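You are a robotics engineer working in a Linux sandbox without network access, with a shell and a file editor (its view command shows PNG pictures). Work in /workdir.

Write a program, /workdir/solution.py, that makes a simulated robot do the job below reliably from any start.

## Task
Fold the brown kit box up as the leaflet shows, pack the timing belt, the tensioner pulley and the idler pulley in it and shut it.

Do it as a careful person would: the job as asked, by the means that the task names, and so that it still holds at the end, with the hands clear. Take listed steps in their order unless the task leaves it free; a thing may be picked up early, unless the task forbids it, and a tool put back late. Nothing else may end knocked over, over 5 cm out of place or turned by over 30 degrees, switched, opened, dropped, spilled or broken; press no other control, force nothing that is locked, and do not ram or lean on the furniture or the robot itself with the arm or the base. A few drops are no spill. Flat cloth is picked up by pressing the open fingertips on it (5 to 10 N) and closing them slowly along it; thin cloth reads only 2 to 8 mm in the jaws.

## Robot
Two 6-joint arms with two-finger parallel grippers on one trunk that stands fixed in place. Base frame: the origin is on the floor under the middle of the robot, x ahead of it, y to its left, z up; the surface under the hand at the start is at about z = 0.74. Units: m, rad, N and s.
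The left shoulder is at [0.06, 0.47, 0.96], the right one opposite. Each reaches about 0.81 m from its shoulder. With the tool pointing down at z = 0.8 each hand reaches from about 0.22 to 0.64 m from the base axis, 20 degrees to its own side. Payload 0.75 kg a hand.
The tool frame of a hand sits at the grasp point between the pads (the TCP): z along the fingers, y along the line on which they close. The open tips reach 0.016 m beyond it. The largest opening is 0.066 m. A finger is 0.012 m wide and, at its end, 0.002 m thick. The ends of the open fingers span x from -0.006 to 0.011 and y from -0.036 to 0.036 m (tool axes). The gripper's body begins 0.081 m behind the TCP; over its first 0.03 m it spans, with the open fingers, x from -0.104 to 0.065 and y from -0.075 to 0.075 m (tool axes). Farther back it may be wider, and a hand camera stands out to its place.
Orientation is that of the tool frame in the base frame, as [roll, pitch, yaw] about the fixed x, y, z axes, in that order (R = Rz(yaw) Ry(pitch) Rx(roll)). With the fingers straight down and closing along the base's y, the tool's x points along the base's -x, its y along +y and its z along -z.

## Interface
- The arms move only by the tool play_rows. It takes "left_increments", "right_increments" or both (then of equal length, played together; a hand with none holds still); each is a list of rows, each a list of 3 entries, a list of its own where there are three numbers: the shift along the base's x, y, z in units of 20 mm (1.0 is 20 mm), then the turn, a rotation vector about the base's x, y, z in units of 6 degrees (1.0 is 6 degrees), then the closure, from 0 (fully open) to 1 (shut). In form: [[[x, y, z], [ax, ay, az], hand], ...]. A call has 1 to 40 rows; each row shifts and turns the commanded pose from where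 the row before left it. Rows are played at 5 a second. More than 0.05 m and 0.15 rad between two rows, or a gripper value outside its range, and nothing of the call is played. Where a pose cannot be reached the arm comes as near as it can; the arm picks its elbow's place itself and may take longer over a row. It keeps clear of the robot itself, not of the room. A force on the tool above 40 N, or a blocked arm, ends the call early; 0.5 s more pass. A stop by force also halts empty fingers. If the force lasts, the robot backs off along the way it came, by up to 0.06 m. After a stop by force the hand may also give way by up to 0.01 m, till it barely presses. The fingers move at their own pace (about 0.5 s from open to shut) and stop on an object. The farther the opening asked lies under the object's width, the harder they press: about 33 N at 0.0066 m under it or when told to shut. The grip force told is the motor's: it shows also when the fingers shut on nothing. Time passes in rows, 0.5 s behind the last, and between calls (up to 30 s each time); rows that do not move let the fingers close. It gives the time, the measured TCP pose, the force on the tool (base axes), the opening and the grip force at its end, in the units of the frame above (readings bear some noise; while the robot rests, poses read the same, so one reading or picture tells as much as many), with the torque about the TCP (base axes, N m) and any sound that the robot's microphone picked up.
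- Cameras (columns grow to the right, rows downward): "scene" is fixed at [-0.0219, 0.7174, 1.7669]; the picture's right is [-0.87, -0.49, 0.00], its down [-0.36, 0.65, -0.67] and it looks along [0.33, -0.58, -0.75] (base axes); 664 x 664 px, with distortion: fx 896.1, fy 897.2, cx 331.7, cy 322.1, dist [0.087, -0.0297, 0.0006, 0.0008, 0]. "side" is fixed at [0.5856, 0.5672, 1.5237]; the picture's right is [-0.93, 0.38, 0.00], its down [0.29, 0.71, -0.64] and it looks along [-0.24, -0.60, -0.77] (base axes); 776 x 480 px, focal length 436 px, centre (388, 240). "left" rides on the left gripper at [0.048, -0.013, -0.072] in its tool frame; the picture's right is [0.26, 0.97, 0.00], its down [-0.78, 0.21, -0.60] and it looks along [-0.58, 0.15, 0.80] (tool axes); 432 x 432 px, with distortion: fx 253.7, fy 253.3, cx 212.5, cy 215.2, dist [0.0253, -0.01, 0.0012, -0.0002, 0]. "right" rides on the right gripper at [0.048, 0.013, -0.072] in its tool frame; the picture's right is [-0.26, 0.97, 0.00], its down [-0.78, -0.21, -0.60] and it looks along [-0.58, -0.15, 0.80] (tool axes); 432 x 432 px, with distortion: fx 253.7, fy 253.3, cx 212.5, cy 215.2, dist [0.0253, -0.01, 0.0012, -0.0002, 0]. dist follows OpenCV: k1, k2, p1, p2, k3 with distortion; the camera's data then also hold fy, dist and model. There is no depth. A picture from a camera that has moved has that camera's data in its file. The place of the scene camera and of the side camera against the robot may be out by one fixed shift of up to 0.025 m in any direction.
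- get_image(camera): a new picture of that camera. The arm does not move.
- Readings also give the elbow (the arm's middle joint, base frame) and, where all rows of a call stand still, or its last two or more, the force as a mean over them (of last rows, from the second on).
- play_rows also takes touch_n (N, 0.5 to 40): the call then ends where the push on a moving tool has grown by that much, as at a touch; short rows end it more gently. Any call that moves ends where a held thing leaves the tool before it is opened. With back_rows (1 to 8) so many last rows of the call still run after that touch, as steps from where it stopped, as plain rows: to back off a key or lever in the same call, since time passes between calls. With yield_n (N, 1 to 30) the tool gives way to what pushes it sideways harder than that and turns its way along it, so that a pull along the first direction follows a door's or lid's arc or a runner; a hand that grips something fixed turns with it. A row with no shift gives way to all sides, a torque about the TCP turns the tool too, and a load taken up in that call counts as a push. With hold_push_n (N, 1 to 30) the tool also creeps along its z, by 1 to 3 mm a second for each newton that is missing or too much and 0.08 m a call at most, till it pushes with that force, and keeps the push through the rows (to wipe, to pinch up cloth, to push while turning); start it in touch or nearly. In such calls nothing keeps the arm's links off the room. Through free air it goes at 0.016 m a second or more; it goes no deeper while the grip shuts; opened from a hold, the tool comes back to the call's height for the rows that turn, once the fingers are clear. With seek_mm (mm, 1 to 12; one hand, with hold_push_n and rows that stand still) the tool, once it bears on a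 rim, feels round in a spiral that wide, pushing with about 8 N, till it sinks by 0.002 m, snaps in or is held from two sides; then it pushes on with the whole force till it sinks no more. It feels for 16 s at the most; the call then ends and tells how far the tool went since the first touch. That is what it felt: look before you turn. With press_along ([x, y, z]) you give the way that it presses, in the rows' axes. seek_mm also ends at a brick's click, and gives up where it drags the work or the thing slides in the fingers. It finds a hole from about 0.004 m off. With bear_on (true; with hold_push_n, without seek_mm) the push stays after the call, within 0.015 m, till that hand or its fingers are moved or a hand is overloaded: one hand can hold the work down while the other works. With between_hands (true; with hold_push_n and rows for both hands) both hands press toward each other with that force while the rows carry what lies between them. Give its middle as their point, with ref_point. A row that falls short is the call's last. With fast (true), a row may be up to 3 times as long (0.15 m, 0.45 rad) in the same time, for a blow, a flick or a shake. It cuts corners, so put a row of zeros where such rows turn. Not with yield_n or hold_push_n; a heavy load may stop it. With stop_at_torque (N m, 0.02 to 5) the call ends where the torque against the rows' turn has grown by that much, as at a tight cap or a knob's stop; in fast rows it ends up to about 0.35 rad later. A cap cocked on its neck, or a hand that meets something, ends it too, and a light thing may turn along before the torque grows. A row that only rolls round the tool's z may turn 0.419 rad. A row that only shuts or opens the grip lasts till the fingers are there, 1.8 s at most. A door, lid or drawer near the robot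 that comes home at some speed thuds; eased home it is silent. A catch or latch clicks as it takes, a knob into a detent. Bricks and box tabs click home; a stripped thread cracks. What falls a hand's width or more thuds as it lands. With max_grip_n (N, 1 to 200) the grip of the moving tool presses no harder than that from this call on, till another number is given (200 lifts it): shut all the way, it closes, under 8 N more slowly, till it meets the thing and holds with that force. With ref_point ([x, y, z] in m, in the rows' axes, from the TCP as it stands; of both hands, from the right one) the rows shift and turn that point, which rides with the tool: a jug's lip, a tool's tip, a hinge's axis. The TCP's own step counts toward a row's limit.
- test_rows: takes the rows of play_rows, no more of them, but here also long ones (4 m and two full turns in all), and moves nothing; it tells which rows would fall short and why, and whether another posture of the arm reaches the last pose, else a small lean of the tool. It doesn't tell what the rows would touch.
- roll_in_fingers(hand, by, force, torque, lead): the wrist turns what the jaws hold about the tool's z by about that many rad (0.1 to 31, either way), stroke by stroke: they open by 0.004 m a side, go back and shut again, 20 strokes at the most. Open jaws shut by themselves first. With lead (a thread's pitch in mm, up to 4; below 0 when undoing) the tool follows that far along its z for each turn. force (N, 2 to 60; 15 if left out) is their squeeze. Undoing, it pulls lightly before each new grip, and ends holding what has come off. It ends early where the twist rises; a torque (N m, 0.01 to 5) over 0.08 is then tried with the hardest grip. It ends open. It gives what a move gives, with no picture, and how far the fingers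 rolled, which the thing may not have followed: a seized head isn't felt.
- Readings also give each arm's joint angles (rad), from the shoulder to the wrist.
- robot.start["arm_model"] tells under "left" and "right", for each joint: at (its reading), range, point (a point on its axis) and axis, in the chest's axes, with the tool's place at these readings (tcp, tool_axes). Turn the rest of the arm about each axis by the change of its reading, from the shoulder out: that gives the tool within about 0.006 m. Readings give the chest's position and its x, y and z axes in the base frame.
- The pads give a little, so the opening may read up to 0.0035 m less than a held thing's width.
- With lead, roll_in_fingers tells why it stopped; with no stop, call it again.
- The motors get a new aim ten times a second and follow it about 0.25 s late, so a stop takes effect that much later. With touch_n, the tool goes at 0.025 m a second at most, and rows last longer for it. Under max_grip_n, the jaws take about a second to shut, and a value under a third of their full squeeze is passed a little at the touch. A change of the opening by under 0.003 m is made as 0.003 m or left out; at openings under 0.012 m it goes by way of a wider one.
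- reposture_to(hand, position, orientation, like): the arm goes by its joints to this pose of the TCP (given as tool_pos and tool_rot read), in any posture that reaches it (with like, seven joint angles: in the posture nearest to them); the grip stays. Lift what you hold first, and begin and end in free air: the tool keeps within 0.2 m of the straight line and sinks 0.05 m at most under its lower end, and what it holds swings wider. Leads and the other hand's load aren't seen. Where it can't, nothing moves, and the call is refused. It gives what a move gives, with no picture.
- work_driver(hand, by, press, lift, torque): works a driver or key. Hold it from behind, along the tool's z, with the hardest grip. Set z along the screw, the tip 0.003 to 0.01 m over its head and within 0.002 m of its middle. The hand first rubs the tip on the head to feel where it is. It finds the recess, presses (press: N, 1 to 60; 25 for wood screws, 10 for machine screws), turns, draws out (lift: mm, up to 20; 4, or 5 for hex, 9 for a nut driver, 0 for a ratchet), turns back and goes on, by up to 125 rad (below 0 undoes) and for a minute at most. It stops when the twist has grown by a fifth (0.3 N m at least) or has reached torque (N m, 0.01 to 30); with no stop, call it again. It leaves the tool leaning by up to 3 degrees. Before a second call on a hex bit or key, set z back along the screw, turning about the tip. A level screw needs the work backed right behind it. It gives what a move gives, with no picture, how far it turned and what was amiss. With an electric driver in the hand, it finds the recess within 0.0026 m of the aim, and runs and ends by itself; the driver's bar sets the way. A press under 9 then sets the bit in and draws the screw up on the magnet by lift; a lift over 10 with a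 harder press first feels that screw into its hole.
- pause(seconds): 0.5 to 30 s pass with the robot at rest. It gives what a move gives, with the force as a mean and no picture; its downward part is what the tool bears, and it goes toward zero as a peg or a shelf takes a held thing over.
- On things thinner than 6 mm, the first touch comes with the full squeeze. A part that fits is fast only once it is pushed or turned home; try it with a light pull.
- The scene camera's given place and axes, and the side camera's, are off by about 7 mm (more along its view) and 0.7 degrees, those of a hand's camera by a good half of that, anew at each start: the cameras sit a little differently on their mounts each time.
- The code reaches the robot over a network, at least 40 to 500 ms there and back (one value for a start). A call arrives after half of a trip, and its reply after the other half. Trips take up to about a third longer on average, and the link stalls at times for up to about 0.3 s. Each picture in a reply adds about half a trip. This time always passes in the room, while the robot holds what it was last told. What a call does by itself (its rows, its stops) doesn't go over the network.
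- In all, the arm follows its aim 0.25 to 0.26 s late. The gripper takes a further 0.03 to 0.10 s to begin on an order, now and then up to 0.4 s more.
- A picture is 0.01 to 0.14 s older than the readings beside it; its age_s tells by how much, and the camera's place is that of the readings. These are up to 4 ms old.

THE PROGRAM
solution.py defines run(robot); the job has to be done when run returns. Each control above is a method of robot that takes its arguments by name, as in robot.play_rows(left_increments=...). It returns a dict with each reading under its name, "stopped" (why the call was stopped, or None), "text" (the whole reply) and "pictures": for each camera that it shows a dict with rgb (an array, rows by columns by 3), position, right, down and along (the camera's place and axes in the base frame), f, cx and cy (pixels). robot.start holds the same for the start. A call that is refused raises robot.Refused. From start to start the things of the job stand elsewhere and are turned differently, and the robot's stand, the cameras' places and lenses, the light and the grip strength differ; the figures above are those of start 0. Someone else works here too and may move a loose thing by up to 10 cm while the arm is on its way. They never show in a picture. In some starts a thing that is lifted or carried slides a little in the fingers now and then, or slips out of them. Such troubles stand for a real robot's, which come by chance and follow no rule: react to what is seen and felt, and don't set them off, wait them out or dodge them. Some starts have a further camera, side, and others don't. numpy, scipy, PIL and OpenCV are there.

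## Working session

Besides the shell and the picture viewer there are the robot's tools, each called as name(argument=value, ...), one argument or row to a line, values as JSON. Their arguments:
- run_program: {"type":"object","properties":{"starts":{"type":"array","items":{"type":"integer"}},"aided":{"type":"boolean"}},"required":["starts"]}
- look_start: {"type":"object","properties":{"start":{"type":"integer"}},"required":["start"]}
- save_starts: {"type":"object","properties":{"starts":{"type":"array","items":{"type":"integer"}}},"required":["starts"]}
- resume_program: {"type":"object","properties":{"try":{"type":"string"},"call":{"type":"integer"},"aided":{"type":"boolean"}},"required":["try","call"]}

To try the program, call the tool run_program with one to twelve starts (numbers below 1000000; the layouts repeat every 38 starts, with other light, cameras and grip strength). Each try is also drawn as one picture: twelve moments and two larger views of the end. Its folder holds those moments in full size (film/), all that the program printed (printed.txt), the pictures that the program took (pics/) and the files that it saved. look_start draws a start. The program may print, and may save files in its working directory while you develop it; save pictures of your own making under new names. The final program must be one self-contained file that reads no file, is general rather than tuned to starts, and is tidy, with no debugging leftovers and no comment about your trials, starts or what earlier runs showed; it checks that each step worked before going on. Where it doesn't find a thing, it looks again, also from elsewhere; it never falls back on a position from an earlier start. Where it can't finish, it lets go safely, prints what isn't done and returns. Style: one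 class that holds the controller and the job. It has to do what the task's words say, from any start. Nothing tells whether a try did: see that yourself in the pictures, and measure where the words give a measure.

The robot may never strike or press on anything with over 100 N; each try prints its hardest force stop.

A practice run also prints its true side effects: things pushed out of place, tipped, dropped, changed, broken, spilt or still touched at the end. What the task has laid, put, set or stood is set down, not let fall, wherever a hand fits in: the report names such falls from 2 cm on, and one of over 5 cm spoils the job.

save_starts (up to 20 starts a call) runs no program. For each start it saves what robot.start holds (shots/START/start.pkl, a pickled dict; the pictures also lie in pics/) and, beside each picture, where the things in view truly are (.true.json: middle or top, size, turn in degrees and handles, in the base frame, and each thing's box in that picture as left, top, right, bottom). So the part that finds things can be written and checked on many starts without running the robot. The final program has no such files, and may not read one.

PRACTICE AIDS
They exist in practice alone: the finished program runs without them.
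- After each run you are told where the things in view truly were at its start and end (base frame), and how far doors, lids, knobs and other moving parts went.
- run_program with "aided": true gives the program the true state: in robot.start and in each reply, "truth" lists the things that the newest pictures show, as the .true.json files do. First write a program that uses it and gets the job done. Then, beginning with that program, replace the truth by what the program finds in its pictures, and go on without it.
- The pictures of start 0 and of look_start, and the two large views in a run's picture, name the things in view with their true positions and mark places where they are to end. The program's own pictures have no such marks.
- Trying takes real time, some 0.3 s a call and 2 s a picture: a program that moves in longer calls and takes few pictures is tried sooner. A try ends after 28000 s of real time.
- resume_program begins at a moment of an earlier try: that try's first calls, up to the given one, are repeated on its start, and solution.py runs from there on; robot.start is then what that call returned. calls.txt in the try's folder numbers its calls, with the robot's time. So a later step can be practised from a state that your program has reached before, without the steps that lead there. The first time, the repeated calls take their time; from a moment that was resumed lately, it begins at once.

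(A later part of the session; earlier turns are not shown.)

```bash
cd /workdir && cat src/20_cam.py src/25_track.py
```

```text
    # ------------------------------------------------------------------- cameras

    def look(self, name):
        """A new picture, freed of distortion; a hand's camera comes with the arm's joints and its place on the tool."""
        shot = self.robot.get_image(camera=name)["pictures"][name]
        lens = np.array([[shot["f"], 0, shot["cx"]], [0, shot.get("fy", shot["f"]), shot["cy"]], [0, 0, 1]])
        distortion = np.zeros(5) if shot.get("dist") is None else np.array(shot["dist"], float)
        picture = dict(name=name, lens=lens, rgb=cv2.undistort(np.ascontiguousarray(shot["rgb"]), lens, distortion),
                       position=np.array(shot["position"]), axes=np.column_stack([shot["right"], shot["down"], shot["along"]]))
        if name in HANDS:
            p, R = self.read_pose(name)
            picture.update(joints=self.joints(name), position=R.T @ (picture["position"] - p), axes=R.T @ picture["axes"])
        return picture

    def viewpoint(self, picture, errors=None):
        name = picture["name"]
        e = self.errors[name] if errors is None else errors
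        position, axes = picture["position"] + e[:3], turn(e[3:6]) @ picture["axes"]
        if name in HANDS:
            p, R = self.corrected(name, picture["joints"], e)
            return p + R @ position, R @ axes
        return position, axes

    def project(self, picture, points, view=None):
        """Pixels of points in the base frame; those behind the camera land far outside the picture."""
        position, axes = view or self.viewpoint(picture)
        seen = (points - position) @ axes @ picture["lens"].T
        return seen[..., :2] / np.maximum(seen[..., 2:], 0.005) + 1e4 * (seen[..., 2:] < 0)

    @staticmethod
    def sample(image, pixels, outside=np.nan):
        pixels = pixels.astype(np.float32)
        return cv2.remap(image, pixels[..., 0], pixels[..., 1], cv2.INTER_LINEAR,
                         borderMode=cv2.BORDER_CONSTANT, borderValue=(outside,) * 4)

    @staticmethod
    def colours(picture):
        """Per pixel: the brightness, and how brown it is, each blurred a little."""
        if "colours" not in picture:
            rgb = cv2.GaussianBlur(picture["rgb"].astype(np.float32), (0, 0), 0.7)
            picture["colours"] = rgb.max(2), rgb[..., 0] - 1.25 * rgb[..., 2], rgb
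        return picture["colours"]

    def box_axes(self, yaw):
        """u points away from the robot whichever way round the blank lies, so the frame may be left-handed."""
        return rot_z(yaw) * [self.sense, 1, 1]

    def world(self, points, box=None):
        """Points of the box frame (mm) in the base frame (m)."""
        x, y, yaw = self.box if box is None else box
        return np.asarray(points, float) * MM @ self.box_axes(yaw).T + [x, y, BENCH]

    def local(self, points):
        return (np.asarray(points) - [self.box[0], self.box[1], BENCH]) @ self.box_axes(self.box[2]) / MM

    def heading(self, direction):
        return self.box_axes(self.box[2]) @ np.asarray(direction, float)

    def rotation(self, axis, degrees):
        """A turn about an axis of the box frame, in the base frame."""
        return turn(self.heading(axis) * self.sense * np.radians(degrees))

    def placements(self, folds=None):
        """For each panel the turn and shift that take its flat points to where they are at these folds."""
        folds = {**self.folds, **(folds or {})}
        placed = {}
        for name, (parent, crease, out, _) in PANELS.items():
            R, t = placed.get(parent, (np.eye(3), np.zeros(3)))
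            fold = turn(np.cross(out, W) * np.radians(folds[name]))
            placed[name] = R @ fold, t + R @ (crease - fold @ crease)
        return placed

    # ------------------------------------------------------------ the flat blank

    def card_evidence(self, picture):
        """Per pixel: +1 on card, -1 on the bench and the like, 0 where it is too dark to tell."""
        bright, _, rgb = self.colours(picture)
        r, g, b = (rgb + 2).transpose(2, 0, 1)
        card_warmth, card_bright = self.card_colour[picture["name"]]
        warmth = np.log(r / b)
        greenness = np.log(g / b) / np.maximum(warmth, 0.05)
        card = np.clip((warmth - card_warmth + 0.24) / 0.1, -1, 1)
        card = np.where((card > 0) & ((greenness < 0.35) | (greenness > 0.8)), -1, card)
        lit = np.clip((bright / card_bright - 0.3) / np.where(card > 0, 0.4, 0.15), 0, 1)
        return (card * lit).astype(np.float32)

    def find_blank(self):
        """The pose (x, y, yaw) at which the flat blank best covers the card that the fixed cameras see."""
        cell, half = 0.004, 100
        xs, ys = (np.arange(low - cell * half, high + cell * half, cell) for low, high in ((0.2, 0.7), (-0.45, 0.45)))
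        plane = np.stack([*np.meshgrid(xs, ys), np.full((len(ys), len(xs)), BENCH + CARD * MM)], -1)
        evidence = sum(self.sample(self.card_evidence(p), self.project(p, plane), 0) for p in map(self.look, self.fixed))

        def match(yaw):
            shape = np.zeros((2 * half + 1,) * 2, np.uint8)
            corners = self.world(OUTLINE, (0, 0, yaw))[:, :2] / cell + half
            cv2.fillPoly(shape, [np.round(corners * 16).astype(np.int32)], 1, shift=4)
            template = 2.0 * shape - cv2.dilate(shape, np.ones((11, 11), np.uint8))
            score = cv2.matchTemplate(evidence, template.astype(np.float32), cv2.TM_CCORR)
            row, column = np.unravel_index(score.argmax(), score.shape)
            return score[row, column], xs[column + half], ys[row + half], yaw

        yaw = max(map(match, np.radians(np.arange(-180, 180, 4))))[3]
        return np.array(max(map(match, yaw + np.radians(np.arange(-2, 3))))[1:])

    def locate_blank(self):
        """Finds the flat blank, and gives its front to the hand on whose side that lies."""
        self.box = self.find_blank()
        self.sense, self.front, self.back = (1, "right", "left") if np.cos(self.box[2]) > 0 else (-1, "left", "right")
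        return self.box

    @staticmethod
    def rim_points():
        """Points along the flat blank's rim, and the outward direction at each."""
        points, outward = [], []
        for a, b in np.array(RIM, float):
            along = unit(b - a)
            for u, v in np.linspace(a, b, max(2, int(np.linalg.norm(b - a) / 6))):
                points += [(s * u, v, CARD) for s in (1, -1)]
                outward += [(s * along[1], -along[0], 0) for s in (1, -1)]
        return np.array(points), np.array(outward)

    def trace_rim(self, picture, box, view, radius):
        """Where the card ends, within so many pixels of the rim: (points of the rim, their pixels, its normal there)."""
        bright, brown, _ = self.colours(picture)
        points, outward = self.rim_points()
        facing = (outward @ self.box_axes(box[2]).T * (view[0] - self.world(points, box))).sum(1) > 0
        points = points - np.outer(facing, UP * CARD / 2)
        pixel, beyond, along = (self.project(picture, self.world(points + d, box), view)
                                for d in (0, outward, np.cross(UP, outward)))
        normal = (along - pixel)[:, ::-1] * [1, -1]
        normal /= np.linalg.norm(normal, axis=1, keepdims=True) + 1e-9
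        normal *= np.sign(((beyond - pixel) * normal).sum(1))[:, None]
        offsets = np.arange(-radius - 4, radius + 4.01, 0.5)
        line = pixel[:, None] + normal[:, None] * offsets[:, None]
        profile, light = self.sample(brown, line), self.sample(bright, line)
        drop = np.nan_to_num(profile[:, 6:-10] - profile[:, 10:-6])
        i, k = np.arange(len(points)), drop[:, 1:-1].argmax(1) + 1
        curve = np.minimum(drop[i, k - 1] - 2 * drop[i, k] + drop[i, k + 1], -1e-6)
        offset = offsets[k + 8] + np.clip(0.25 * (drop[i, k - 1] - drop[i, k + 1]) / curve, -1, 1)
        seen = (drop[i, k] > 12) & (light[i, k + 16] > 0.33 * light[i, k]) & (profile[i, k + 16] < 0.4 * profile[i, k])
        return points[seen], (pixel + normal * offset[:, None])[seen], normal[seen]

    # --------------------------------------------------------------- calibration

    def survey(self, height):
        """Looks at the flat blank from both hands at about that height, to learn where they truly are."""
        for hand in HANDS:
            self.park(hand)
        before = self.locate_blank()
        pictures = [self.look(name) for name in self.fixed]
        middle = np.clip(self.world((0, 60, 0), before), (0.38, -0.04, 0), (0.44, 0.04, 1))
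        for hand, m in (("right", -1), ("left", 1)):
            self.gap[hand] = OPENING
            for place, lean, roll in SURVEY:
                R = tool_axes((lean[0], m * lean[1], -1), (-np.sin(m * roll), np.cos(roll), 0))
                self.go(hand, self.within_reach(hand, Pose(middle + np.multiply(place, (1, m, 1)) + height * UP, R)))
                pictures.append(self.look(hand))
            self.park(hand)
        if np.abs(self.world(OUTLINE, self.locate_blank()) - self.world(OUTLINE, before)).max() > 0.018:
            raise Trouble("the blank has moved")
        self.sightings.append((self.box, pictures))
        self.calibrate()
        for hand in HANDS:
            self.goal[hand] = Pose(*self.corrected(hand, self.aim[hand]))

    def calibrate(self):
        """Fits the errors of all cameras and joints, and the blank's poses, to the pictures of all surveys together:
        first roughly by the card's area, then finely by its rim."""
        x = np.concatenate([*self.errors.values(), *(box for box, _ in self.sightings)])
        parts = np.split(np.arange(len(x)), np.cumsum([len(e) for e in self.errors.values()] + [3] * len(self.sightings)))
        own, poses = dict(zip(self.errors, parts)), parts[len(self.errors):-1]
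        views = [(picture, np.r_[pose, own[picture["name"]]])
                 for pose, (_, pictures) in zip(poses, self.sightings) for picture in pictures]
        rim, outward = self.rim_points()
        band = rim[::2] + outward[::2] * np.arange(-26, 27, 4)[:, None, None]
        evidence = [self.card_evidence(picture) for picture, _ in views]

        def cover(x):
            seen = sum(self.sample(card, self.project(p, self.world(band, x[i[:3]]), self.viewpoint(p, x[i[3:]])), 0)
                       for (p, i), card in zip(views, evidence))
            return seen[:7].sum() - seen[7:].sum()

        axes = np.eye(len(x))
        ways = [*axes[poses[-1]] * [[1], [1], [4]]]
        if len(poses) == 1:
            ways += [way for name, i in own.items() for way in (3 * axes[i[9:12]] if name in HANDS else axes[i[:2]])]
        x = climb(cover, x, ways, MM * np.array([12, 12, 6, 6, 3, 3]))
        doubt = np.concatenate([ERROR_SIZES[name in HANDS] for name in own] + [np.ones(3 * len(poses))])
        for radius in (12, 12, 8, 6, 4, 3, 3, 3):
            normal, pull, counts = np.diag(0.25 / doubt ** 2), -0.25 * x / doubt ** 2, dict.fromkeys(own, 0)
            for picture, i in views:
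                points, pixels, across = self.trace_rim(picture, x[i[:3]], self.viewpoint(picture, x[i[3:]]), radius)
                miss, *nudged = [((self.project(picture, self.world(points, y[:3]), self.viewpoint(picture, y[3:])) - pixels)
                                  * across).sum(1) for y in x[i] + np.eye(len(i) + 1, len(i), -1) * 1e-5]
                slope = (np.array(nudged) - miss) / 1e-5
                weight = 25 / max(len(miss), 25) / (1 + (3 * miss / radius) ** 2)
                normal[np.ix_(i, i)] += slope * weight @ slope.T
                pull[i] -= slope * weight @ miss
                counts[picture["name"]] += np.sum(np.abs(miss) < 1.5) >= 20
            x = x + np.linalg.solve(normal, pull)
        if min(counts[hand] for hand in HANDS) < 4:
            self.sightings.pop()
            raise Trouble("the hands' cameras don't see the blank's rim")
        self.errors, self.box = {name: x[i] for name, i in own.items()}, x[poses[-1]]
        self.sightings = [(x[i], pictures) for i, (_, pictures) in zip(poses, self.sightings)]
        for name in own:
            self.learn_colour([picture for picture in self.sightings[-1][1] if picture["name"] == name])

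    def learn_colour(self, pictures):
        """Notes how warm and how bright the card looks to the camera that took these pictures."""
        inside = self.world(np.stack([*np.meshgrid(range(-80, 81, 10), range(-180, 301, 10)), np.zeros((49, 17))], -1))
        rgb = np.concatenate([self.sample(self.colours(p)[2], self.project(p, inside), 0)[self.sample(
            self.card_evidence(p), self.project(p, inside), 0) > 0.5] for p in pictures])
        if len(rgb) > 50:
            self.card_colour[pictures[0]["name"]] = np.median(np.log(rgb[:, 0] / rgb[:, 2])), np.median(rgb[:, 0])

    # --------------------------------------------------------- following the box

    def edge_evidence(self, picture):
        """Per pixel: how clear an edge there is, and which way it runs, as the tensor's entries xx, xy and yy."""
        light = np.log(self.colours(picture)[0] + 0.25 * self.card_colour[picture["name"]][1])
        gy, gx = np.gradient(light)
        tensor = np.dstack([gx * gx, gx * gy, gy * gy]) / (gx * gx + gy * gy + 0.04 ** 2)[..., None]
        return cv2.GaussianBlur(tensor.astype(np.float32), (0, 0), 1.2)

    def agreement_with(self, pictures):
        """A function of the box's pose and folds: how well its silhouette and its edges agree with these pictures."""
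        views = [(p, self.viewpoint(p), self.card_evidence(p), self.edge_evidence(p)) for p in pictures]
        slabs, rims = [], []
        for *_, corners in PANELS.values():
            slabs.append(np.array([(u, v, w) for u, v in corners for w in (0, CARD)]))
            rim = [corners[0]] + [point for a, b in zip(corners, np.roll(corners, -1, 0))
                                  for point in blend([a, b], int(np.ceil(np.linalg.norm(b - a) / 5)))]
            rims.append(np.c_[rim, np.full(len(rim), CARD / 2)])
        cuts = np.cumsum([len(points) for points in slabs + rims])[:-1]
        joined = np.concatenate([np.arange(len(rim)) < len(rim) - 1 for rim in rims])[:-1]

        def agreement(box, folds):
            placed = list(self.placements(folds).values())
            points = self.world(np.concatenate([p @ R.T + t for p, (R, t) in zip(slabs + rims, placed * 2)]), box)
            total = 0.0
            for picture, view, card, edges in views:
                pixels = self.project(picture, points, view).astype(np.float32)
                shape = np.zeros(card.shape, np.uint8)
                for slab in np.split(np.round(pixels * 16).astype(np.int32), cuts)[:len(slabs)]:
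                    cv2.fillConvexPoly(shape, cv2.convexHull(slab), 1, shift=4)
                rim = pixels[cuts[len(slabs) - 1]:]
                dx, dy = np.diff(rim, axis=0).T
                xx, xy, yy = self.sample(edges, (rim[None, 1:] + rim[None, :-1]) / 2, 0)[0].T
                across = ((xx - yy) * (dy * dy - dx * dx) - 4 * xy * dx * dy) / (np.hypot(dx, dy) + 0.5)
                total += cv2.mean(card, shape)[0] * cv2.countNonZero(shape) + EDGE_WEIGHT * across @ joined
            return total

        return agreement

    def fit_box(self, pictures, watch, former):
        """Finds the box's pose and folds in the pictures.  The watched folds may have come out as expected, have
        stayed as they were, or be at any other angle."""
        agreement, names = self.agreement_with(pictures), list(PANELS)[1:]
        units = np.r_[MM, MM, 0.007, np.ones(len(names))]
        expected, unchanged = (np.r_[self.box, [folds[name] for name in names]] / units for folds in (self.folds, former))
        doubt = np.r_[[np.inf] * 3, [12 if name in watch else 3 for name in names]]
        axes = dict(zip(["x", "y", "yaw", *names], np.eye(len(units))))
        shifts = [axes["x"], axes["y"], axes["yaw"],
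                  axes["yaw"] + 0.7 * (np.cos(self.box[2]) * axes["x"] + np.sin(self.box[2]) * axes["y"])]
        loose = [name for name in names if (name in watch or abs(self.folds[name]) > 2) and name not in self.locked]
        turns = [axes[name] for name in loose]
        turns += [axes[name] - 0.75 * axes[PANELS[name][0]] for name in loose if PANELS[name][0] in loose]

        def score(x):
            change = np.log1p((np.minimum(np.abs(x - expected), np.abs(x - unchanged)) / doubt) ** 2).sum()
            return agreement(x[:3] * units[:3], dict(zip(names, x[3:]))) - CHANGE_COST * change

        x = max((climb(score, x, shifts, (30, 15, 15, 8, 4, 2)) for x in (expected, unchanged)), key=score)
        for _ in range(2):
            for name in watch:
                angles = np.arange(-72 if "ear" in name[0] else 0, 125, 3)
                x = max([x] + [x + axes[name] * (angle - x @ axes[name]) for angle in angles], key=score)
            x = climb(score, x, shifts + turns, (8, 4, 2, 1))
        x = climb(score, x, shifts + turns, (1, 0.5, 0.5))
        self.box = x[:3] * units[:3]
        self.folds.update(zip(names, x[3:]))
```

```bash
cd /workdir && cat src/30_touch.py && sed -n 1,260p src/40_fold.py
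```

```text
    # ------------------------------------------------------- hands in the box frame

    def stance(self, camera, lean_u=0.0, lean_v=0.0):
        """Tool axes: upright with the hand's camera toward that direction, then leant (degrees) so that the
        fingers point that far toward +u and +v."""
        fingers = unit([np.tan(np.radians(lean_u)), np.tan(np.radians(lean_v)), -1])
        axis = np.cross(-W, fingers)
        return self.axes(turn(axis / np.sinc(np.arccos(-fingers[2]) / np.pi)) @ unit(camera), fingers)

    def axes(self, camera, fingers):
        x, z = self.heading(camera), self.heading(fingers)
        return np.column_stack([x, np.cross(z, x), z])

    @staticmethod
    def lean_for(hand, place):
        """How far a tool has to lean away from its shoulder to reach a place in the base frame."""
        distance = np.linalg.norm((place - SHOULDER[hand])[:2])
        return np.degrees(np.arcsin(np.clip((distance - 0.555) / (HAND + TIP[2]), 0, 0.75)))

    def reaching(self, hand, place, least):
        """Tool axes leant away from the shoulder, by at least so many degrees, and enough to reach the place."""
        way = unit((place - SHOULDER[hand]) * [1, 1, 0])
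        c, s = cos_sin(max(least, self.lean_for(hand, place)))
        return tool_axes(s * way - c * UP, np.cross(UP, way))

    def at(self, point, R, finger=None, push=(0, 0, 0), gap=None):
        """The pose that puts a fingertip on a point (mm): the one on that side, or the middle between both."""
        side = 0 if finger is None else np.sign(R[:, 1] @ self.heading(finger))
        tip = TIP + [0, side * (OPENING if gap is None else gap) / 2, 0]
        return Pose(self.world(point) - R @ tip, R, self.heading(push), gap)

    def fingertip(self, hand, finger=None):
        p, R = self.pose(hand)
        side = 0 if finger is None else np.sign(R[:, 1] @ self.heading(finger))
        return self.local(p + R @ (TIP + [0, side * self.opening(hand) / 2, 0]))

    def on(self, panel, point, folds=None):
        """Where a point of a panel, given as on the flat blank, is."""
        R, t = self.placements(folds)[panel]
        return R @ np.asarray(point, float) + t

    def go(self, hand, *poses):
        """By the joints to the first pose, and straight on through the others."""
        self.move(hand, *self.swing(hand, *poses[0][:2]), *poses[1:], step=0.035)

    def approach(self, hand, gap, *poses):
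        """Goes through free air with this opening, to a pose just short of the work."""
        if hand in self.pins:
            self.rise(hand)
        self.gap[hand] = gap
        self.go(hand, *poses)
        self.learn(hand)

    def rise(self, hand, height=85):
        """Goes up till the fingertips are at least so high (mm), as straight as the arm's reach allows."""
        p, R = self.goal[hand][:2]
        self.pins.pop(hand, None)
        way = BENCH + height * MM - (p + R @ TIP)[2]
        if way > 0.005:
            self.move(hand, self.within_reach(hand, Pose(p + UP * way, R)))

    @staticmethod
    def within_reach(hand, pose):
        """A pose in free air, brought as much nearer to the shoulder as the arm needs."""
        wrist = pose.p - pose.R[:, 2] * HAND - SHOULDER[hand]
        beyond = max(np.linalg.norm(wrist[:2]) - np.sqrt(0.585 ** 2 - wrist[2] ** 2), 0)
        return pose.shifted(-beyond * unit(wrist * [1, 1, 0]))

    def park(self, hand):
        self.rise(hand, self.safe_height(hand))
        self.go(hand, Pose(*self.rest_pose(hand)))

    def safe_height(self, hand):
        return 255 if hand == self.back and self.folds["back wall"] > 10 else 95

    def pin(self, hand, point, force, lean):
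        """Holds the card down on the bench with the shut fingertips, unless it does so already."""
        if self.pins.get(hand) == point:
            return
        R, spot = self.stance((-1, -0.3 * np.sign(lean[1]), 0), *lean), np.array([*point, 0.0])
        self.approach(hand, 0, self.at(spot + 90 * W, R), self.at(spot + 14 * W, R))
        self.move(hand, self.at(spot + 6 * W, R), *[self.at(spot + 5 * W, R, push=-f * W) for f in (8, force)])
        self.pins[hand] = point

    def grip_card(self, hand, pose):
        """Shuts the jaws gently on a panel, and feels whether it is there."""
        self.move(hand, *[pose._replace(gap=gap) for gap in (0.05, 0.035, 0.02, 0.01, 0, 0, 0)])
        if self.opening(hand) < 0.0008:
            raise Trouble("the jaws missed the card")

    def release_card(self, hand, pose, back):
        self.move(hand, pose._replace(gap=0.01), pose._replace(gap=0.02), pose.drawn_back(back))

    def overlook(self):
        """Brings the free hands to where their cameras see the box from the front and from the back."""
        ways = {}
        for hand, m in ((self.front, -1), (self.back, 1)):
            if hand not in self.pins:
                self.rise(hand, self.safe_height(hand))
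                spot = (-20, 235, 280) if self.safe_height(hand) > 200 else (-20, 150 * m, 200)
                self.gap[hand] = OPENING
                ways[hand] = self.swing(hand, *self.within_reach(hand, self.at(spot, self.stance(m * V, 0, -15 * m)))[:2])
        self.move_both(0.04, **ways)
        for hand in ways:
            self.learn(hand)
        return [self.look(name) for name in (*ways, *self.fixed)]

    def let_go(self):
        """Eases both hands off whatever they touch or hold, and takes them to their resting poses."""
        for hand in self.goal:
            self.goal[hand] = Pose(*self.pose(hand))
        hands = [hand for hand in (self.back, self.front) if hand in self.goal]
        for hand in hands:
            pose = self.goal[hand]
            with suppress(*self.mishaps):
                self.play({hand: [pose._replace(gap=min(self.opening(hand) + 0.016, OPENING))] * 3}, max_grip_n=200)
                self.move(hand, self.within_reach(hand, pose.drawn_back(0.05)), step=0.012)
        for hand in hands:
            with suppress(*self.mishaps):
                self.rise(hand, self.safe_height(hand) + 50)
            with suppress(*self.mishaps):
                self.reset(hand)

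    # ------------------------------------------------------------ sides and ears

    def bench_pose(self):
        """Where the blank is folded: in front of the robot, its front toward one hand and its lid toward the other."""
        return self.posed(0.422, -0.08, 0)

    def posed(self, x, y, degrees):
        """A pose of the box, given as for a box whose front is on the robot's right."""
        yaw = np.radians(degrees) if self.sense > 0 else np.pi - np.radians(degrees)
        return np.array([x, self.sense * y, self.box[2] + (yaw - self.box[2] + np.pi) % (2 * np.pi) - np.pi])

    def slide_blank(self):
        """Drags the flat blank to its place with one fingertip of each hand."""
        spots = {self.front: np.array([0, -100, CARD + 1]), self.back: np.array([30, 190, CARD + 1])}
        start, end = self.box, self.bench_pose()

        def pose(hand, up=0, force=0, drag=0):
            place = self.world(spots[hand])
            way = self.world(spots[hand], end) - self.world(spots[hand], start)
            pose = self.at(spots[hand] + up * W, self.reaching(hand, place, 8))
            return pose._replace(push=drag * way / (np.linalg.norm(way) + 0.005) - force * UP)

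        for hand in HANDS:
            self.approach(hand, 0, pose(hand, 70), pose(hand, 12))
        ways = {hand: [pose(hand, 3), pose(hand, 0, 4), pose(hand, 0, 8)] for hand in HANDS}
        for self.box in blend([start, end], 14):
            for hand in HANDS:
                ways[hand].append(pose(hand, 0, 8, 3))
        self.play({hand: way + [pose(hand, 0, 6), pose(hand, 4), pose(hand, 30)] for hand, way in ways.items()})

    def swung(self, panel, angle):
        """The way out along a panel from its crease, and its inner face's normal, at a fold angle."""
        R = self.placements({panel: angle})[panel][0]
        return R @ PANELS[panel][2], R[:, 2]

    def pick_up_ear(self, k):
        """Presses a fingertip against a flat front ear's edge and raises that by friction, on an arc about its crease."""
        hand, R, edge = self.front, self.stance(-U, 6 + 6 * k, 5), np.array([118.0 * k, -148.9, 0])
        self.pin(self.back, (5, 60), 20, (20, -42))
        self.approach(hand, OPENING, *[self.at(edge - 5 * V + w * W, R, -V) for w in (85, 10)])
        self.move(hand, self.at(edge - 5 * V + 3 * W, R, -V), self.at(edge - 5 * V, R, -V, -4 * W))
        for push in (7, 9, 10):
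            self.move(hand, *[self.at(self.fingertip(hand, -V), R, -V, push * V - 3 * W)] * 2)
        crease = self.fingertip(hand, -V) + 60.7 * V
        rays = [s * W - c * V for c, s in map(cos_sin, range(0, 61, 5))]
        self.move(hand, *[self.at(crease + 60.7 * ray, R, -V, -9 * ray) for ray in rays],
                  self.at(crease + 60.7 * rays[-1], R, -V, -3 * rays[-1]), self.at(crease + 68.7 * rays[-1], R, -V))
        self.folds["front ear", k] = 27

    def lift_side(self, k):
        """Grips the raised front ear, and with it lifts the side far enough for a finger to get behind that."""
        hand, (ray, normal) = self.front, self.swung(("front ear", k), 50)
        R = self.rotation(normal, -14 if k == NEAR else -6) @ self.stance(-U, 0, 40)
        spot = np.array([131 * k, -88.2, CARD / 2]) + 16 * ray
        self.pin(self.back, (5, 60), 20, (20, -42))
        self.approach(hand, OPENING, self.at((131 * k, -175, 70), R, -V), self.at((131 * k, -166, 12), R, -V))
        self.move(hand, self.at((131 * k, -156, 6), R, -V), self.at((131 * k, -120, 7), R, -V), self.at(spot - 5 * normal, R, -V),
                  *[self.at(spot - 5 * normal, R, -V, gap=gap) for gap in (0.055, 0.044, 0.033, 0.022, 0.013)],
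                  *[self.at(spot, R, gap=0)] * 4)
        if self.opening(hand) < 0.0008:
            raise Trouble("the jaws missed the ear")
        way = [self.at(spot, R).turned(self.rotation(V, -k * a), self.world((96.5 * k, 0, CARD / 2))) for a in range(5, 51, 5)]
        self.move(hand, *way)
        self.wait(4)
        self.move(hand, *way[:3:-1])
        self.release_card(hand, way[4], 0.06)
        self.folds.update({("side", k): 25, ("front ear", k): 27})

    def sweep_way(self, k, R, angles, force):
        """Poses in which the outer fingertip bears on a side near its edge, at these fold angles."""
        side, out = ("side", k), k * U
        down = unit(R[:, 2] @ self.box_axes(self.box[2]) * [1, 0, 1])
        pad = k * np.cross(V, down)
        way = []
        for angle in angles:
            ray, normal = self.swung(side, angle)
            edge = self.on(side, (144.7 * k, -60, 0), {side: angle})
            if down @ normal < 0:
                way.append(self.at(edge + down * np.clip((3 - edge[2]) / down[2], 0, 12), R, out, force * pad))
            else:
                way.append(self.at(edge - 9 * ray, R, out, force * normal))
        return way

    def sweep_side(self, k):
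        """Pushes a lifted side up and far over, so that it springs back to upright.  Half way, the other finger
        twists the front ear outward, which would else prop the side up."""
        hand, side, out = self.front, ("side", k), k * U
        R = self.stance(-V, 15, 3) if k == NEAR else self.stance(V, -8, 25)
        self.pin(self.back, (5, 60), 20, (20, -42))
        self.approach(hand, OPENING, *[self.at((151.7 * k, -60, w), R, out) for w in (85, 5)])
        spot = self.on(side, (135.7 * k, -60, 0), {side: 88})
        twist = [self.at(spot + 6 * cos_sin(a)[1] * out, turn(R[:, 2] * np.radians(-k * self.sense * a)) @ R, out + V, -5 * out)
                 for a in np.linspace(0, 83 - 3 * k, 14)]
        self.move(hand, *self.sweep_way(k, R, (20, 24), 1), *self.sweep_way(k, R, (28, 32, 36), 3),
                  *self.sweep_way(k, R, range(40, 91, 5), 5))
        self.move(hand, *twist)
        self.move(hand, *twist[::-2], twist[0], *self.sweep_way(k, R, range(95, 121, 5), 5),
                  *self.sweep_way(k, R, range(125, 151, 5), 6), *self.sweep_way(k, R, np.linspace(154, 168, 5), 7))
        self.wait(10)
        self.move(hand, *self.sweep_way(k, R, np.linspace(168, 75, 8), 0))
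        self.folds.update({side: 88, ("front ear", k): -20, ("back ear", k): -20})

    def turn_ear(self, k):
        """Grips a front ear from above and turns it in."""
        hand, ear, side = self.front, ("front ear", k), ("side", k)

        def pose(angle, slope=85, up=0):
            folds = {ear: angle, side: slope}
            Q = self.placements(folds)[ear][0]
            return self.at(self.on(ear, ((125 + up) * k, -124.2, CARD / 2), folds), self.axes(-k * Q @ V, -k * Q @ U))

        start, slope = max(self.folds[ear], -20), np.clip(self.folds[side], 82, 92)
        self.pin(self.back, (-10, 62), 12, (12, -40))
        self.approach(hand, OPENING, pose(start, slope, 60), pose(start, slope, 28))
        self.move(hand, pose(start, slope), step=0.012)
        self.grip_card(hand, pose(start, slope))
        self.move(hand, *map(pose, np.linspace(start, 140, 24)))
        self.wait(6)
        self.move(hand, *map(pose, np.linspace(140, 80, 9)))
        self.release_card(hand, pose(80), 0.05)
        self.folds.update({ear: 82, side: 85})

    def sweep_ear(self, k):
        """Pushes a back ear in with the shut fingers."""
        hand, ear = self.back, ("back ear", k)
        R = self.reaching(hand, self.world((110 * k, 85, 0)), 15)

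        def pose(angle):
            return self.at(self.on(ear, (142 * k, 130.2, -10), {ear: angle}), R).drawn_back(-0.018)

        start = self.folds[ear] - 30
        self.rise(hand, 95)
        self.pin(self.front, (-10, -62), 12, (5, 35))
        self.approach(hand, 0, pose(start).shifted(0.055 * UP), pose(start))
        self.move(hand, *map(pose, np.linspace(start, 148, 21)))
        self.wait(6)
        self.move(hand, *map(pose, np.linspace(148, 65, 7)))
        self.folds[ear] = 84

    # ----------------------------------------------------------------- front wall

    def roll_pose(self, wall, over, u=0):
        """The inner finger behind the inner wall's edge, with the front wall at an angle and the rest rolled so far over."""
        top = np.interp(over, (0, 25, 110), (0, 13, 96))
        folds, total = {"front wall": wall, "wall top": top, "inner wall": over - top}, wall + over
        spot = self.on("inner wall", (u, np.interp(total, (40, 80, 188, 228), (-182, -178, -180, -190)), 0), folds)
        spot[1] -= np.interp(over, (60, 120), (2, 0))
        lean = np.interp(total, (90, 180, 215, 240), (40, 35, 18, 2))
        gap = np.clip((spot[1] + 93.1 + np.interp(over, (0, 30, 90, 115), (0, 7, 6, 0))) * MM / cos_sin(lean)[0], 0, OPENING)
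        push = self.placements(folds)["inner wall"][0][:, 2] * np.interp(total, (30, 90, 120), (1, 2.5, 5))
        if over < 90:
            gap = max(gap, np.interp(wall, (42, 88), (0, 0.05)))
        return self.at(spot, self.stance(-U, 0, lean), V, push * W if over > 90 else push, gap)

    def lift_front(self):
        """One hand tips the box by its near side, the other slips under the front wall and starts its crease."""
        front, back, u = self.front, self.back, -78
        R, hold = self.stance(-U, 0, 40), self.at((-96.5, 10, 26), self.stance(V, 0, -25))
        self.approach(front, 0, self.at((u, -215, 85), R), self.at((u, -215, 9), R))
        self.approach(back, 0.04, hold.shifted(0.07 * UP), hold.shifted(0.03 * UP))
        self.move(back, hold)
        self.set_grip(back, 0)
        if self.opening(back) < 0.0008:
            raise Trouble("the jaws missed the side")
        self.move(back, hold.shifted(0.028 * UP), step=0.008)
        self.move(front, self.at((u, -178, 6), R), step=0.012)
        self.move(back, hold, hold._replace(push=-12 * UP), step=0.008)
        self.move(front, *[self.roll_pose(a, 0, u) for a in range(15, 56, 5)])
        self.wait(2)
        self.move(front, *[self.roll_pose(a, 0, u) for a in range(45, 10, -8)], self.at((u, -215, 20), R))
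        self.move(back, hold, hold._replace(gap=0.01), hold._replace(gap=0.03))
        self.folds["front wall"] = 16

    def roll_front(self):
        """Raises the front wall, rolls the inner wall over the ears, and presses its tabs into their slots."""
        hand, R = self.front, self.stance(-U, 0, 0)
        self.pin(self.back, (15, 55), 20, (12, -30))
        self.approach(hand, 0, *[self.at((0, -210, w), self.stance(-U, 0, 40)) for w in (85, 13)])
        self.move(hand, *[self.roll_pose(wall, 0) for wall in range(15, 86, 5)])
        self.move(hand, *[self.roll_pose(88, over) for over in range(0, 127, 9)])
        self.move(hand, *[self.roll_pose(88, over) for over in (134, 143, 152)])
        self.move(hand, self.at((0, -93.1, 8), R, -V, gap=0.03), self.at((0, -93.1, 7), R, -V, -2 * W, 0.03))
        self.seat_tabs()

    def seat_tabs(self):
        """Pinches the rolled wall low down, which brings its tabs over their slots, and pushes harder and harder
        till both have clicked in."""
        hand, R = self.front, self.stance(-U)
        self.move(hand, *[self.at((0, -93.1 + max(gap * 500, 4.8), 7), R, gap=gap)
                          for gap in (0.024, 0.018, 0.012, 0, 0) for _ in range(3)])
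        for force in range(8, 37, 4):
            if self.clicks < 2 and np.linalg.norm(self.reading[hand + "_contact_force"]) < 33:
                self.move(hand, *[self.at((0, -88.3, 7.5 - force / 8), R, push=-force * W)] * 3)
        self.move(hand, *[self.at((0, -88.3, self.fingertip(hand)[2]), R, gap=gap) for gap in (0, 0, 0.024, 0.024)])
        self.folds.update(ROLLED)

    def lock_front(self):
        """Rolls the front wall, or takes it anew if it stands rolled but its tabs aren't home."""
        if not self.is_rolled():
            return self.roll_front()
        self.approach(self.front, 0.03, self.rim_pose(up=75), self.rim_pose(up=40))
        self.move(self.front, self.rim_pose(up=-13), step=0.012)
        self.seat_tabs()

    def rim_pose(self, tilt=0.0, push=0.0, up=0.0):
        """The grip from above on the rolled front wall, with the box tipped forward by so many degrees."""
        pose = self.at((0, -88.3, 20 + up), self.stance(-U), push=-push * W)
        return pose.turned(self.rotation(U, tilt), self.world((0, -93.1, 0)))

    def take_rim(self):
        hand = self.front
        self.approach(hand, 0.04, self.rim_pose(up=75), self.rim_pose(up=40))
        self.move(hand, self.rim_pose(), step=0.015)
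        self.set_grip(hand, 0)
        if self.opening(hand) < 0.005:
            raise Trouble("the jaws missed the front wall")

    def leave_rim(self):
        self.move(self.front, *[self.rim_pose()._replace(gap=gap) for gap in (0, 0, 0.024, 0.024)])

    def carry_box(self, to, push):
        """Takes the box by its front wall to a pose, and holds it down there."""
        self.take_rim()
        way = [self.rim_pose(2, up=3)]
        for self.box in blend([self.box, to], 10):
            way.append(self.rim_pose(2, up=3))
        self.move(self.front, *way, self.rim_pose(), self.rim_pose(0, push / 2), self.rim_pose(0, push))

    # ------------------------------------------------------- back wall, wings and flap

    def wing_pose(self, k, angle, folds=None, slant=30, radius=29):
        """The jaws on a wing at an angle, so far from its crease; they come from the lid's end and slant inward."""
        wing, (c, s) = ("wing", k), cos_sin(slant)
        folds = {**(folds or {}), wing: angle}
        Q = self.placements(folds)[wing][0]
        return self.at(self.on(wing, ((92 + radius) * k, 276, CARD / 2), folds),
                       self.axes(Q @ (s * V - k * c * U), Q @ (-c * V - k * s * U)))

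    def raise_back(self):
        """Tips the box forward so that the lid is in the air, grips that by a wing and raises the back wall with it."""
        front, back, tilt = self.front, self.back, 35
        start, end = self.box, self.posed(0.41, 0.0, 16)

        def pose(wall, lid, tilt=0):
            return self.wing_pose(NEAR, 0, {"base": tilt, "back wall": wall, "lid": lid})

        self.box = end
        grip = pose(self.folds["back wall"] - 1, self.folds["lid"] - 1, tilt)
        self.box = start
        self.approach(back, OPENING, grip.drawn_back(0.11))
        self.take_rim()
        way = [self.rim_pose(t, up=t / 3) for t in (4, 8, 12)]
        for self.box, t in zip(blend([start, end], 10), blend([12, tilt], 10)):
            way.append(self.rim_pose(t, up=4))
        self.move(front, *way, self.rim_pose(tilt))
        try:
            self.move(back, grip.drawn_back(0.035))
            self.learn(back)
            self.move(back, grip, step=0.015)
```

```bash
cd /workdir && sed -n 260,420p src/40_fold.py && cat src/27_items.py
```

```text
            self.move(back, grip, step=0.015)
            self.grip_card(back, grip)
        except Trouble:
            self.move(back, grip._replace(gap=OPENING), grip.drawn_back(0.11))
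            self.move(front, *[self.rim_pose(t) for t in blend([tilt, 0], 10)])
            raise
        shares = np.linspace(0, 1, 12)
        self.play({front: [self.rim_pose(tilt * (1 - t), 8 * t * t) for t in shares],
                   back: [pose(40 * t, 18 * t, tilt * (1 - t)) for t in shares]})
        self.move(back, *[pose(wall, 18) for wall in np.linspace(44, 93, 13)])
        self.wait(6)
        self.move(back, *[pose(*angles) for angles in blend([(93, 18), (44, 6)], 10)])
        self.release_card(back, pose(44, 6), 0.07)
        self.leave_rim()
        self.folds.update({"back wall": 41, "lid": 6})

    def turn_wing(self, k):
        """Grips a wing and turns it in as far as the finger between it and the lid allows."""
        hand, start = self.back, self.folds["wing", k]
        self.carry_box(self.posed(0.41, 0.0, 16), 8)
        grip = self.wing_pose(k, start)
        self.approach(hand, OPENING, grip.drawn_back(0.075).shifted(0.05 * UP), grip.drawn_back(0.075), grip.drawn_back(0.035))
        self.move(hand, grip, step=0.015)
        self.grip_card(hand, grip)
        self.move(hand, *[self.wing_pose(k, angle) for angle in np.linspace(start, 138, 22)])
        self.wait(6)
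        self.move(hand, *[self.wing_pose(k, angle) for angle in np.linspace(138, 83, 9)])
        self.release_card(hand, self.wing_pose(k, 83), 0.07)
        self.leave_rim()
        self.folds["wing", k] = 80

    def pinch_wing(self, k):
        """Squeezes a wing and the lid together like pliers, so that the wing springs back to square."""
        hand = self.back

        def pose(angle):
            half = (180 - angle) / 2
            (c, s), depth = cos_sin(half), np.interp(angle, (95, 120, 145, 160), (34, 39, 52, 56))
            pose = self.wing_pose(k, -half, slant=35, radius=4.3 - depth * c)
            return pose._replace(gap=((depth + min(depth, 40)) * s + CARD * c) * MM)

        self.carry_box(self.posed(0.41, 0.0, 16) if k == FAR else self.posed(0.42, 0.0, -8), 24)
        wide = pose(95)._replace(gap=OPENING)
        outside = [wide.drawn_back(0.07).shifted(0.05 * UP), wide.drawn_back(0.07)]
        self.approach(hand, OPENING, *outside, wide.drawn_back(0.045))
        self.move(hand, wide, step=0.012)
        self.move(hand, *[pose(a) for a in (90, 100, 110, 120, 128, 136, 144, 150, 156, 162, 162) for _ in range(2)])
        self.wait(5)
        self.move(hand, *map(pose, (150, 135, 120, 108, 95)), wide, *outside[::-1])
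        self.leave_rim()
        self.folds["wing", k] = 92

    def bend_flap(self):
        """Grips the flap and bends it in; its spring is what holds the lid shut later."""
        hand, start = self.back, [self.folds[name] for name in ("back wall", "lid", "flap")]

        def pose(wall, lid, flap):
            folds = {"back wall": wall, "lid": lid, "flap": flap}
            return self.at(self.on("flap", (0, 330, CARD / 2), folds), self.axes(-U, -self.placements(folds)["flap"][0] @ V))

        self.carry_box(self.posed(0.40, 0.01, -2), 8)
        grip = pose(*start)
        self.approach(hand, OPENING, grip.drawn_back(0.06), grip.drawn_back(0.04))
        self.move(hand, grip, step=0.015)
        self.grip_card(hand, grip)
        self.move(hand, *[pose(*angles) for angles in blend([start, (38, 0, 115)], 24)])
        self.wait(4)
        self.move(hand, *[pose(*angles) for angles in blend([(38, 0, 115), (44, 0, 68)], 8)])
        self.release_card(hand, pose(44, 0, 68), 0.05)
        self.leave_rim()
        self.folds.update({"back wall": 38, "lid": 7, "flap": 64})

    # ------------------------------------------------------------------- shutting

    def hinge_pose(self, wall, lid, distance, push=0):
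        """The upper finger on the lid, so far from its crease; when near that, the lower one is on the back wall."""
        lean = np.interp(lid, (0, 50, 70, 90), (-54, -49.5, -32, -14))
        spot = self.on("lid", (0, 139.6 + distance, 0), {"back wall": wall, "lid": lid})
        return self.at(spot, self.stance(-U, 0, lean), -V, -push * V, OPENING)

    def lid_pose(self, lid, push=3):
        """The fingers across the hinge: they hold the back wall upright and the lid at an angle."""
        return self.hinge_pose(90, lid, np.interp(lid, (50, 70, 90), (55.3, 58.5, 62.6)), push)

    def felt_lid(self):
        """The lid's angle, as the finger on it tells."""
        _, v, w = self.fingertip(self.back, -V)
        return np.degrees(np.arctan2(91.6 - v, w - 49.5))

    def bring_lid_over(self):
        """Pushes the back wall upright before the lid comes down, lest the wings land on the back ears.  A lid that
        is still stiff serves as the lever; once it is creased, the push has to go on the wall itself."""
        front, back, R, along = self.front, self.back, self.stance(-U, 0, 50), self.heading(V)
        if self.folds["lid"] < 25:
            keys = ((22, 0, 160, 0), (40, 5, 155, 0), (55, 15, 140, 0), (68, 22, 110, 0), (78, 30, 70, 3), (88, 45, 55, 3),
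                    (90, 52, 55.5, 3))
            way = [self.hinge_pose(*key) for key in (keys[0], *blend(keys, 5))]
        else:
            keys = ((self.folds["back wall"] - 15, 0, 0), (70, 3, 0), (90, 4, 0), (90, 2, 0.03), (90, 3, OPENING))
            way = [self.at(self.on("back wall", (0, 134, 0), {"back wall": wall}), self.stance(-U, 0, -54), V, -push * V, gap)
                   for wall, push, gap in (keys[0], *blend(keys, 6))]
        self.approach(front, 0, self.at((0, -120, 100), R), self.at((0, -105, 32), R))
        self.move(front, self.at((0, -95, 32), R))
        self.approach(back, way[0].gap, way[0].shifted(0.09 * along + 0.13 * UP), way[0].shifted(0.09 * along), way[0])
        self.move(back, *way, *map(self.lid_pose, (54, 56, 58, 60)))
        self.move(front, self.at((0, -140, 32), R))

    def tuck_flap(self):
        """Holds the flap in with one finger while the other hand lowers the lid, till the flap is behind the wall."""
        front, back, along = self.front, self.back, self.heading(V)

        def pose(lid, flap, radius, push):
            spot = self.on("flap", (0, 312.6 + radius, -1), {"back wall": 90, "lid": lid, "flap": flap})
            return self.at(spot, self.stance(-U, 0, 50), push=push * V)

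        self.move(back, *map(self.lid_pose, (63, 66, 69, 72)))
        if self.felt_lid() < 61:
            raise Trouble("the wings don't go in")
        self.move(front, *[pose(72, 60, 28, 0).shifted(-d * along) for d in (0.04, 0.015)])
        self.learn(front)
        keys = blend(((72, 55, 28, 0), (72, 80, 28, 2), (72, 95, 27, 4), (72, 106, 26, 5), (76, 104, 25, 5), (80, 102, 25, 5)), 4)
        self.move_both(**{front: [pose(*key) for key in keys], back: [self.lid_pose(key[0], 3 + key[3]) for key in keys]})
        for lid in range(82, 97, 2):
            if self.felt_lid() < 80:
                self.move(back, self.lid_pose(lid, 6))
        self.move(front, pose(80, 102, 25, 0).shifted(0.002 * UP - 0.015 * along))

    def press_lid(self):
        """Presses the lid down level; tells whether it went, or the flap stands on the front wall."""
        hand, along = self.front, self.heading(V)

        def pose(lid, up=0, push=0):
            spot = self.on("lid", (0, 292.6, -up), {"back wall": 90, "lid": lid})
            return self.at(spot, self.stance(-U, 0, 25), push=-push * W)

        aside = pose(80, 15).shifted(-0.05 * along)
        self.move(hand, aside, pose(80, 12), *[pose(lid, 0, 3) for lid in (81, 83, 85)])
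        if self.fingertip(hand)[2] > 72:
            self.move(hand, pose(80, 15), aside.shifted(-0.03 * along))
            return False
        self.move(hand, pose(87, 0, 4), pose(89, 0, 4))
        for push in (4, 6, 9, 13):
            self.move(hand, pose(90, 0, push), pose(90, 0, push))
            if self.fingertip(hand)[2] < 51.5:
                break
        self.wait(15)
        self.move(self.back, self.lid_pose(82, 0).shifted(0.03 * (along + UP)))
        self.move(hand, pose(90, 20), step=0.005)
        self.wait(10)
        return True

    def shut_lid(self):
        self.bring_lid_over()
        self.folds.update({"back wall": 48, "lid": 47})
        for _ in range(3):
            self.tuck_flap()
            if self.press_lid():
                self.folds.update({"back wall": 88, "lid": 92, "flap": 87})
                return
        raise Trouble("the flap doesn't go in")

    # ------------------------------------------------------------ finding the parts

    def match_part(self, name, picture, centre, span):
        """The best match for a part's colour and shape, seen from above, in a region: (score, (x, y, yaw))."""
        cell, half = 0.0015, 42
        xs, ys = (c + cell * np.arange(-int(s / cell) - half, int(s / cell) + half + 1) for c, s in zip(centre, span))
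        plane = np.stack([*np.meshgrid(xs, ys), np.full((len(ys), len(xs)), BENCH + PART_HEIGHT)], -1)
        r, g, b = (self.sample(self.colours(picture)[2], self.project(picture, plane), 0) + 10).transpose(2, 0, 1)
        x, y = np.meshgrid(*[cell * np.arange(-half, half + 1)] * 2)

        def scores(tint, depth):
            shape, near = np.clip(0.5 + depth / cell, 0, 1).astype(np.float32), (depth > -0.011).astype(np.float32)
            shape = (shape - shape.sum() / near.sum()) * near
            total, squares = (cv2.matchTemplate(t, near, cv2.TM_CCORR) for t in (tint, tint ** 2))
            spread = np.maximum(squares - total ** 2 / near.sum(), 0.012 * near.sum())
            return cv2.matchTemplate(tint, shape, cv2.TM_CCORR) / np.sqrt(spread * (shape ** 2).sum())

        if name == BELT:
            blue = cv2.morphologyEx(np.clip(2 * np.log(b / r) - 0.2, 0, 1), cv2.MORPH_CLOSE, np.ones((7, 7)))

            def sleeve(yaw):
                along, across = x * np.cos(yaw) + y * np.sin(yaw), y * np.cos(yaw) - x * np.sin(yaw)
                score = scores(blue, np.minimum(SLEEVE / 2 - np.abs(along), PARTS[BELT].width / 2 - np.abs(across)))
                row, column = np.unravel_index(score.argmax(), score.shape)
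                return score[row, column], (xs[column + half], ys[row + half], yaw)

            yaw = max(map(sleeve, np.radians(np.arange(-90, 90, 12))))[1][2]
            return max(map(sleeve, yaw + np.radians(np.arange(-8, 9, 2))))

        radius = np.hypot(x, y)
        orange = np.clip((np.log(r / g) - 0.4 * np.abs(np.log(g / b)) - 0.08) / 0.45, 0, 1)
        score = scores(orange, np.minimum(RING[1] - radius, radius - RING[0]))
        for _ in range(3):
            row, column = np.unravel_index(score.argmax(), score.shape)
            window = np.s_[row:row + 2 * half + 1, column:column + 2 * half + 1]
            ring, rim = g[window][np.abs(radius - 0.016) < 0.001], r[window][np.abs(radius - 0.023) < 0.001]
            black_rim = np.median(rim) < 1.29 * np.median(ring)
            if black_rim == (name == IDLER):
                return score[row, column], (xs[column + half], ys[row + half], 0.0)
            cv2.circle(score, (int(column), int(row)), 26, 0, -1)
        return 0.0, (*centre, 0.0)

    def find_part(self, name):
        """Where a part lies, as the cameras see it from afar; its hand looks from more places if need be."""
        hand = PARTS[name].hand
        m = np.sign(SHOULDER[hand][1])
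        for x, y, z in ((0.40, 0.40, 1.0), (0.54, 0.33, 0.97), (0.30, 0.36, 0.97), (0.52, 0.52, 0.95), (0.40, 0.12, 1.02)):
            self.rise(hand, self.safe_height(hand))
            self.gap[hand] = OPENING
            self.go(hand, Pose(np.array([x, m * y, z]), tool_axes((0.15, 0, -1), V)))
            for camera in (hand, *self.fixed):
                score, place = self.match_part(name, self.look(camera), (0.5, m * 0.27), (0.28, 0.41))
                if score > (0.74 if camera == hand else 0.7):
                    return np.array(place)
        raise Trouble(f"the {name} isn't to be seen")
```

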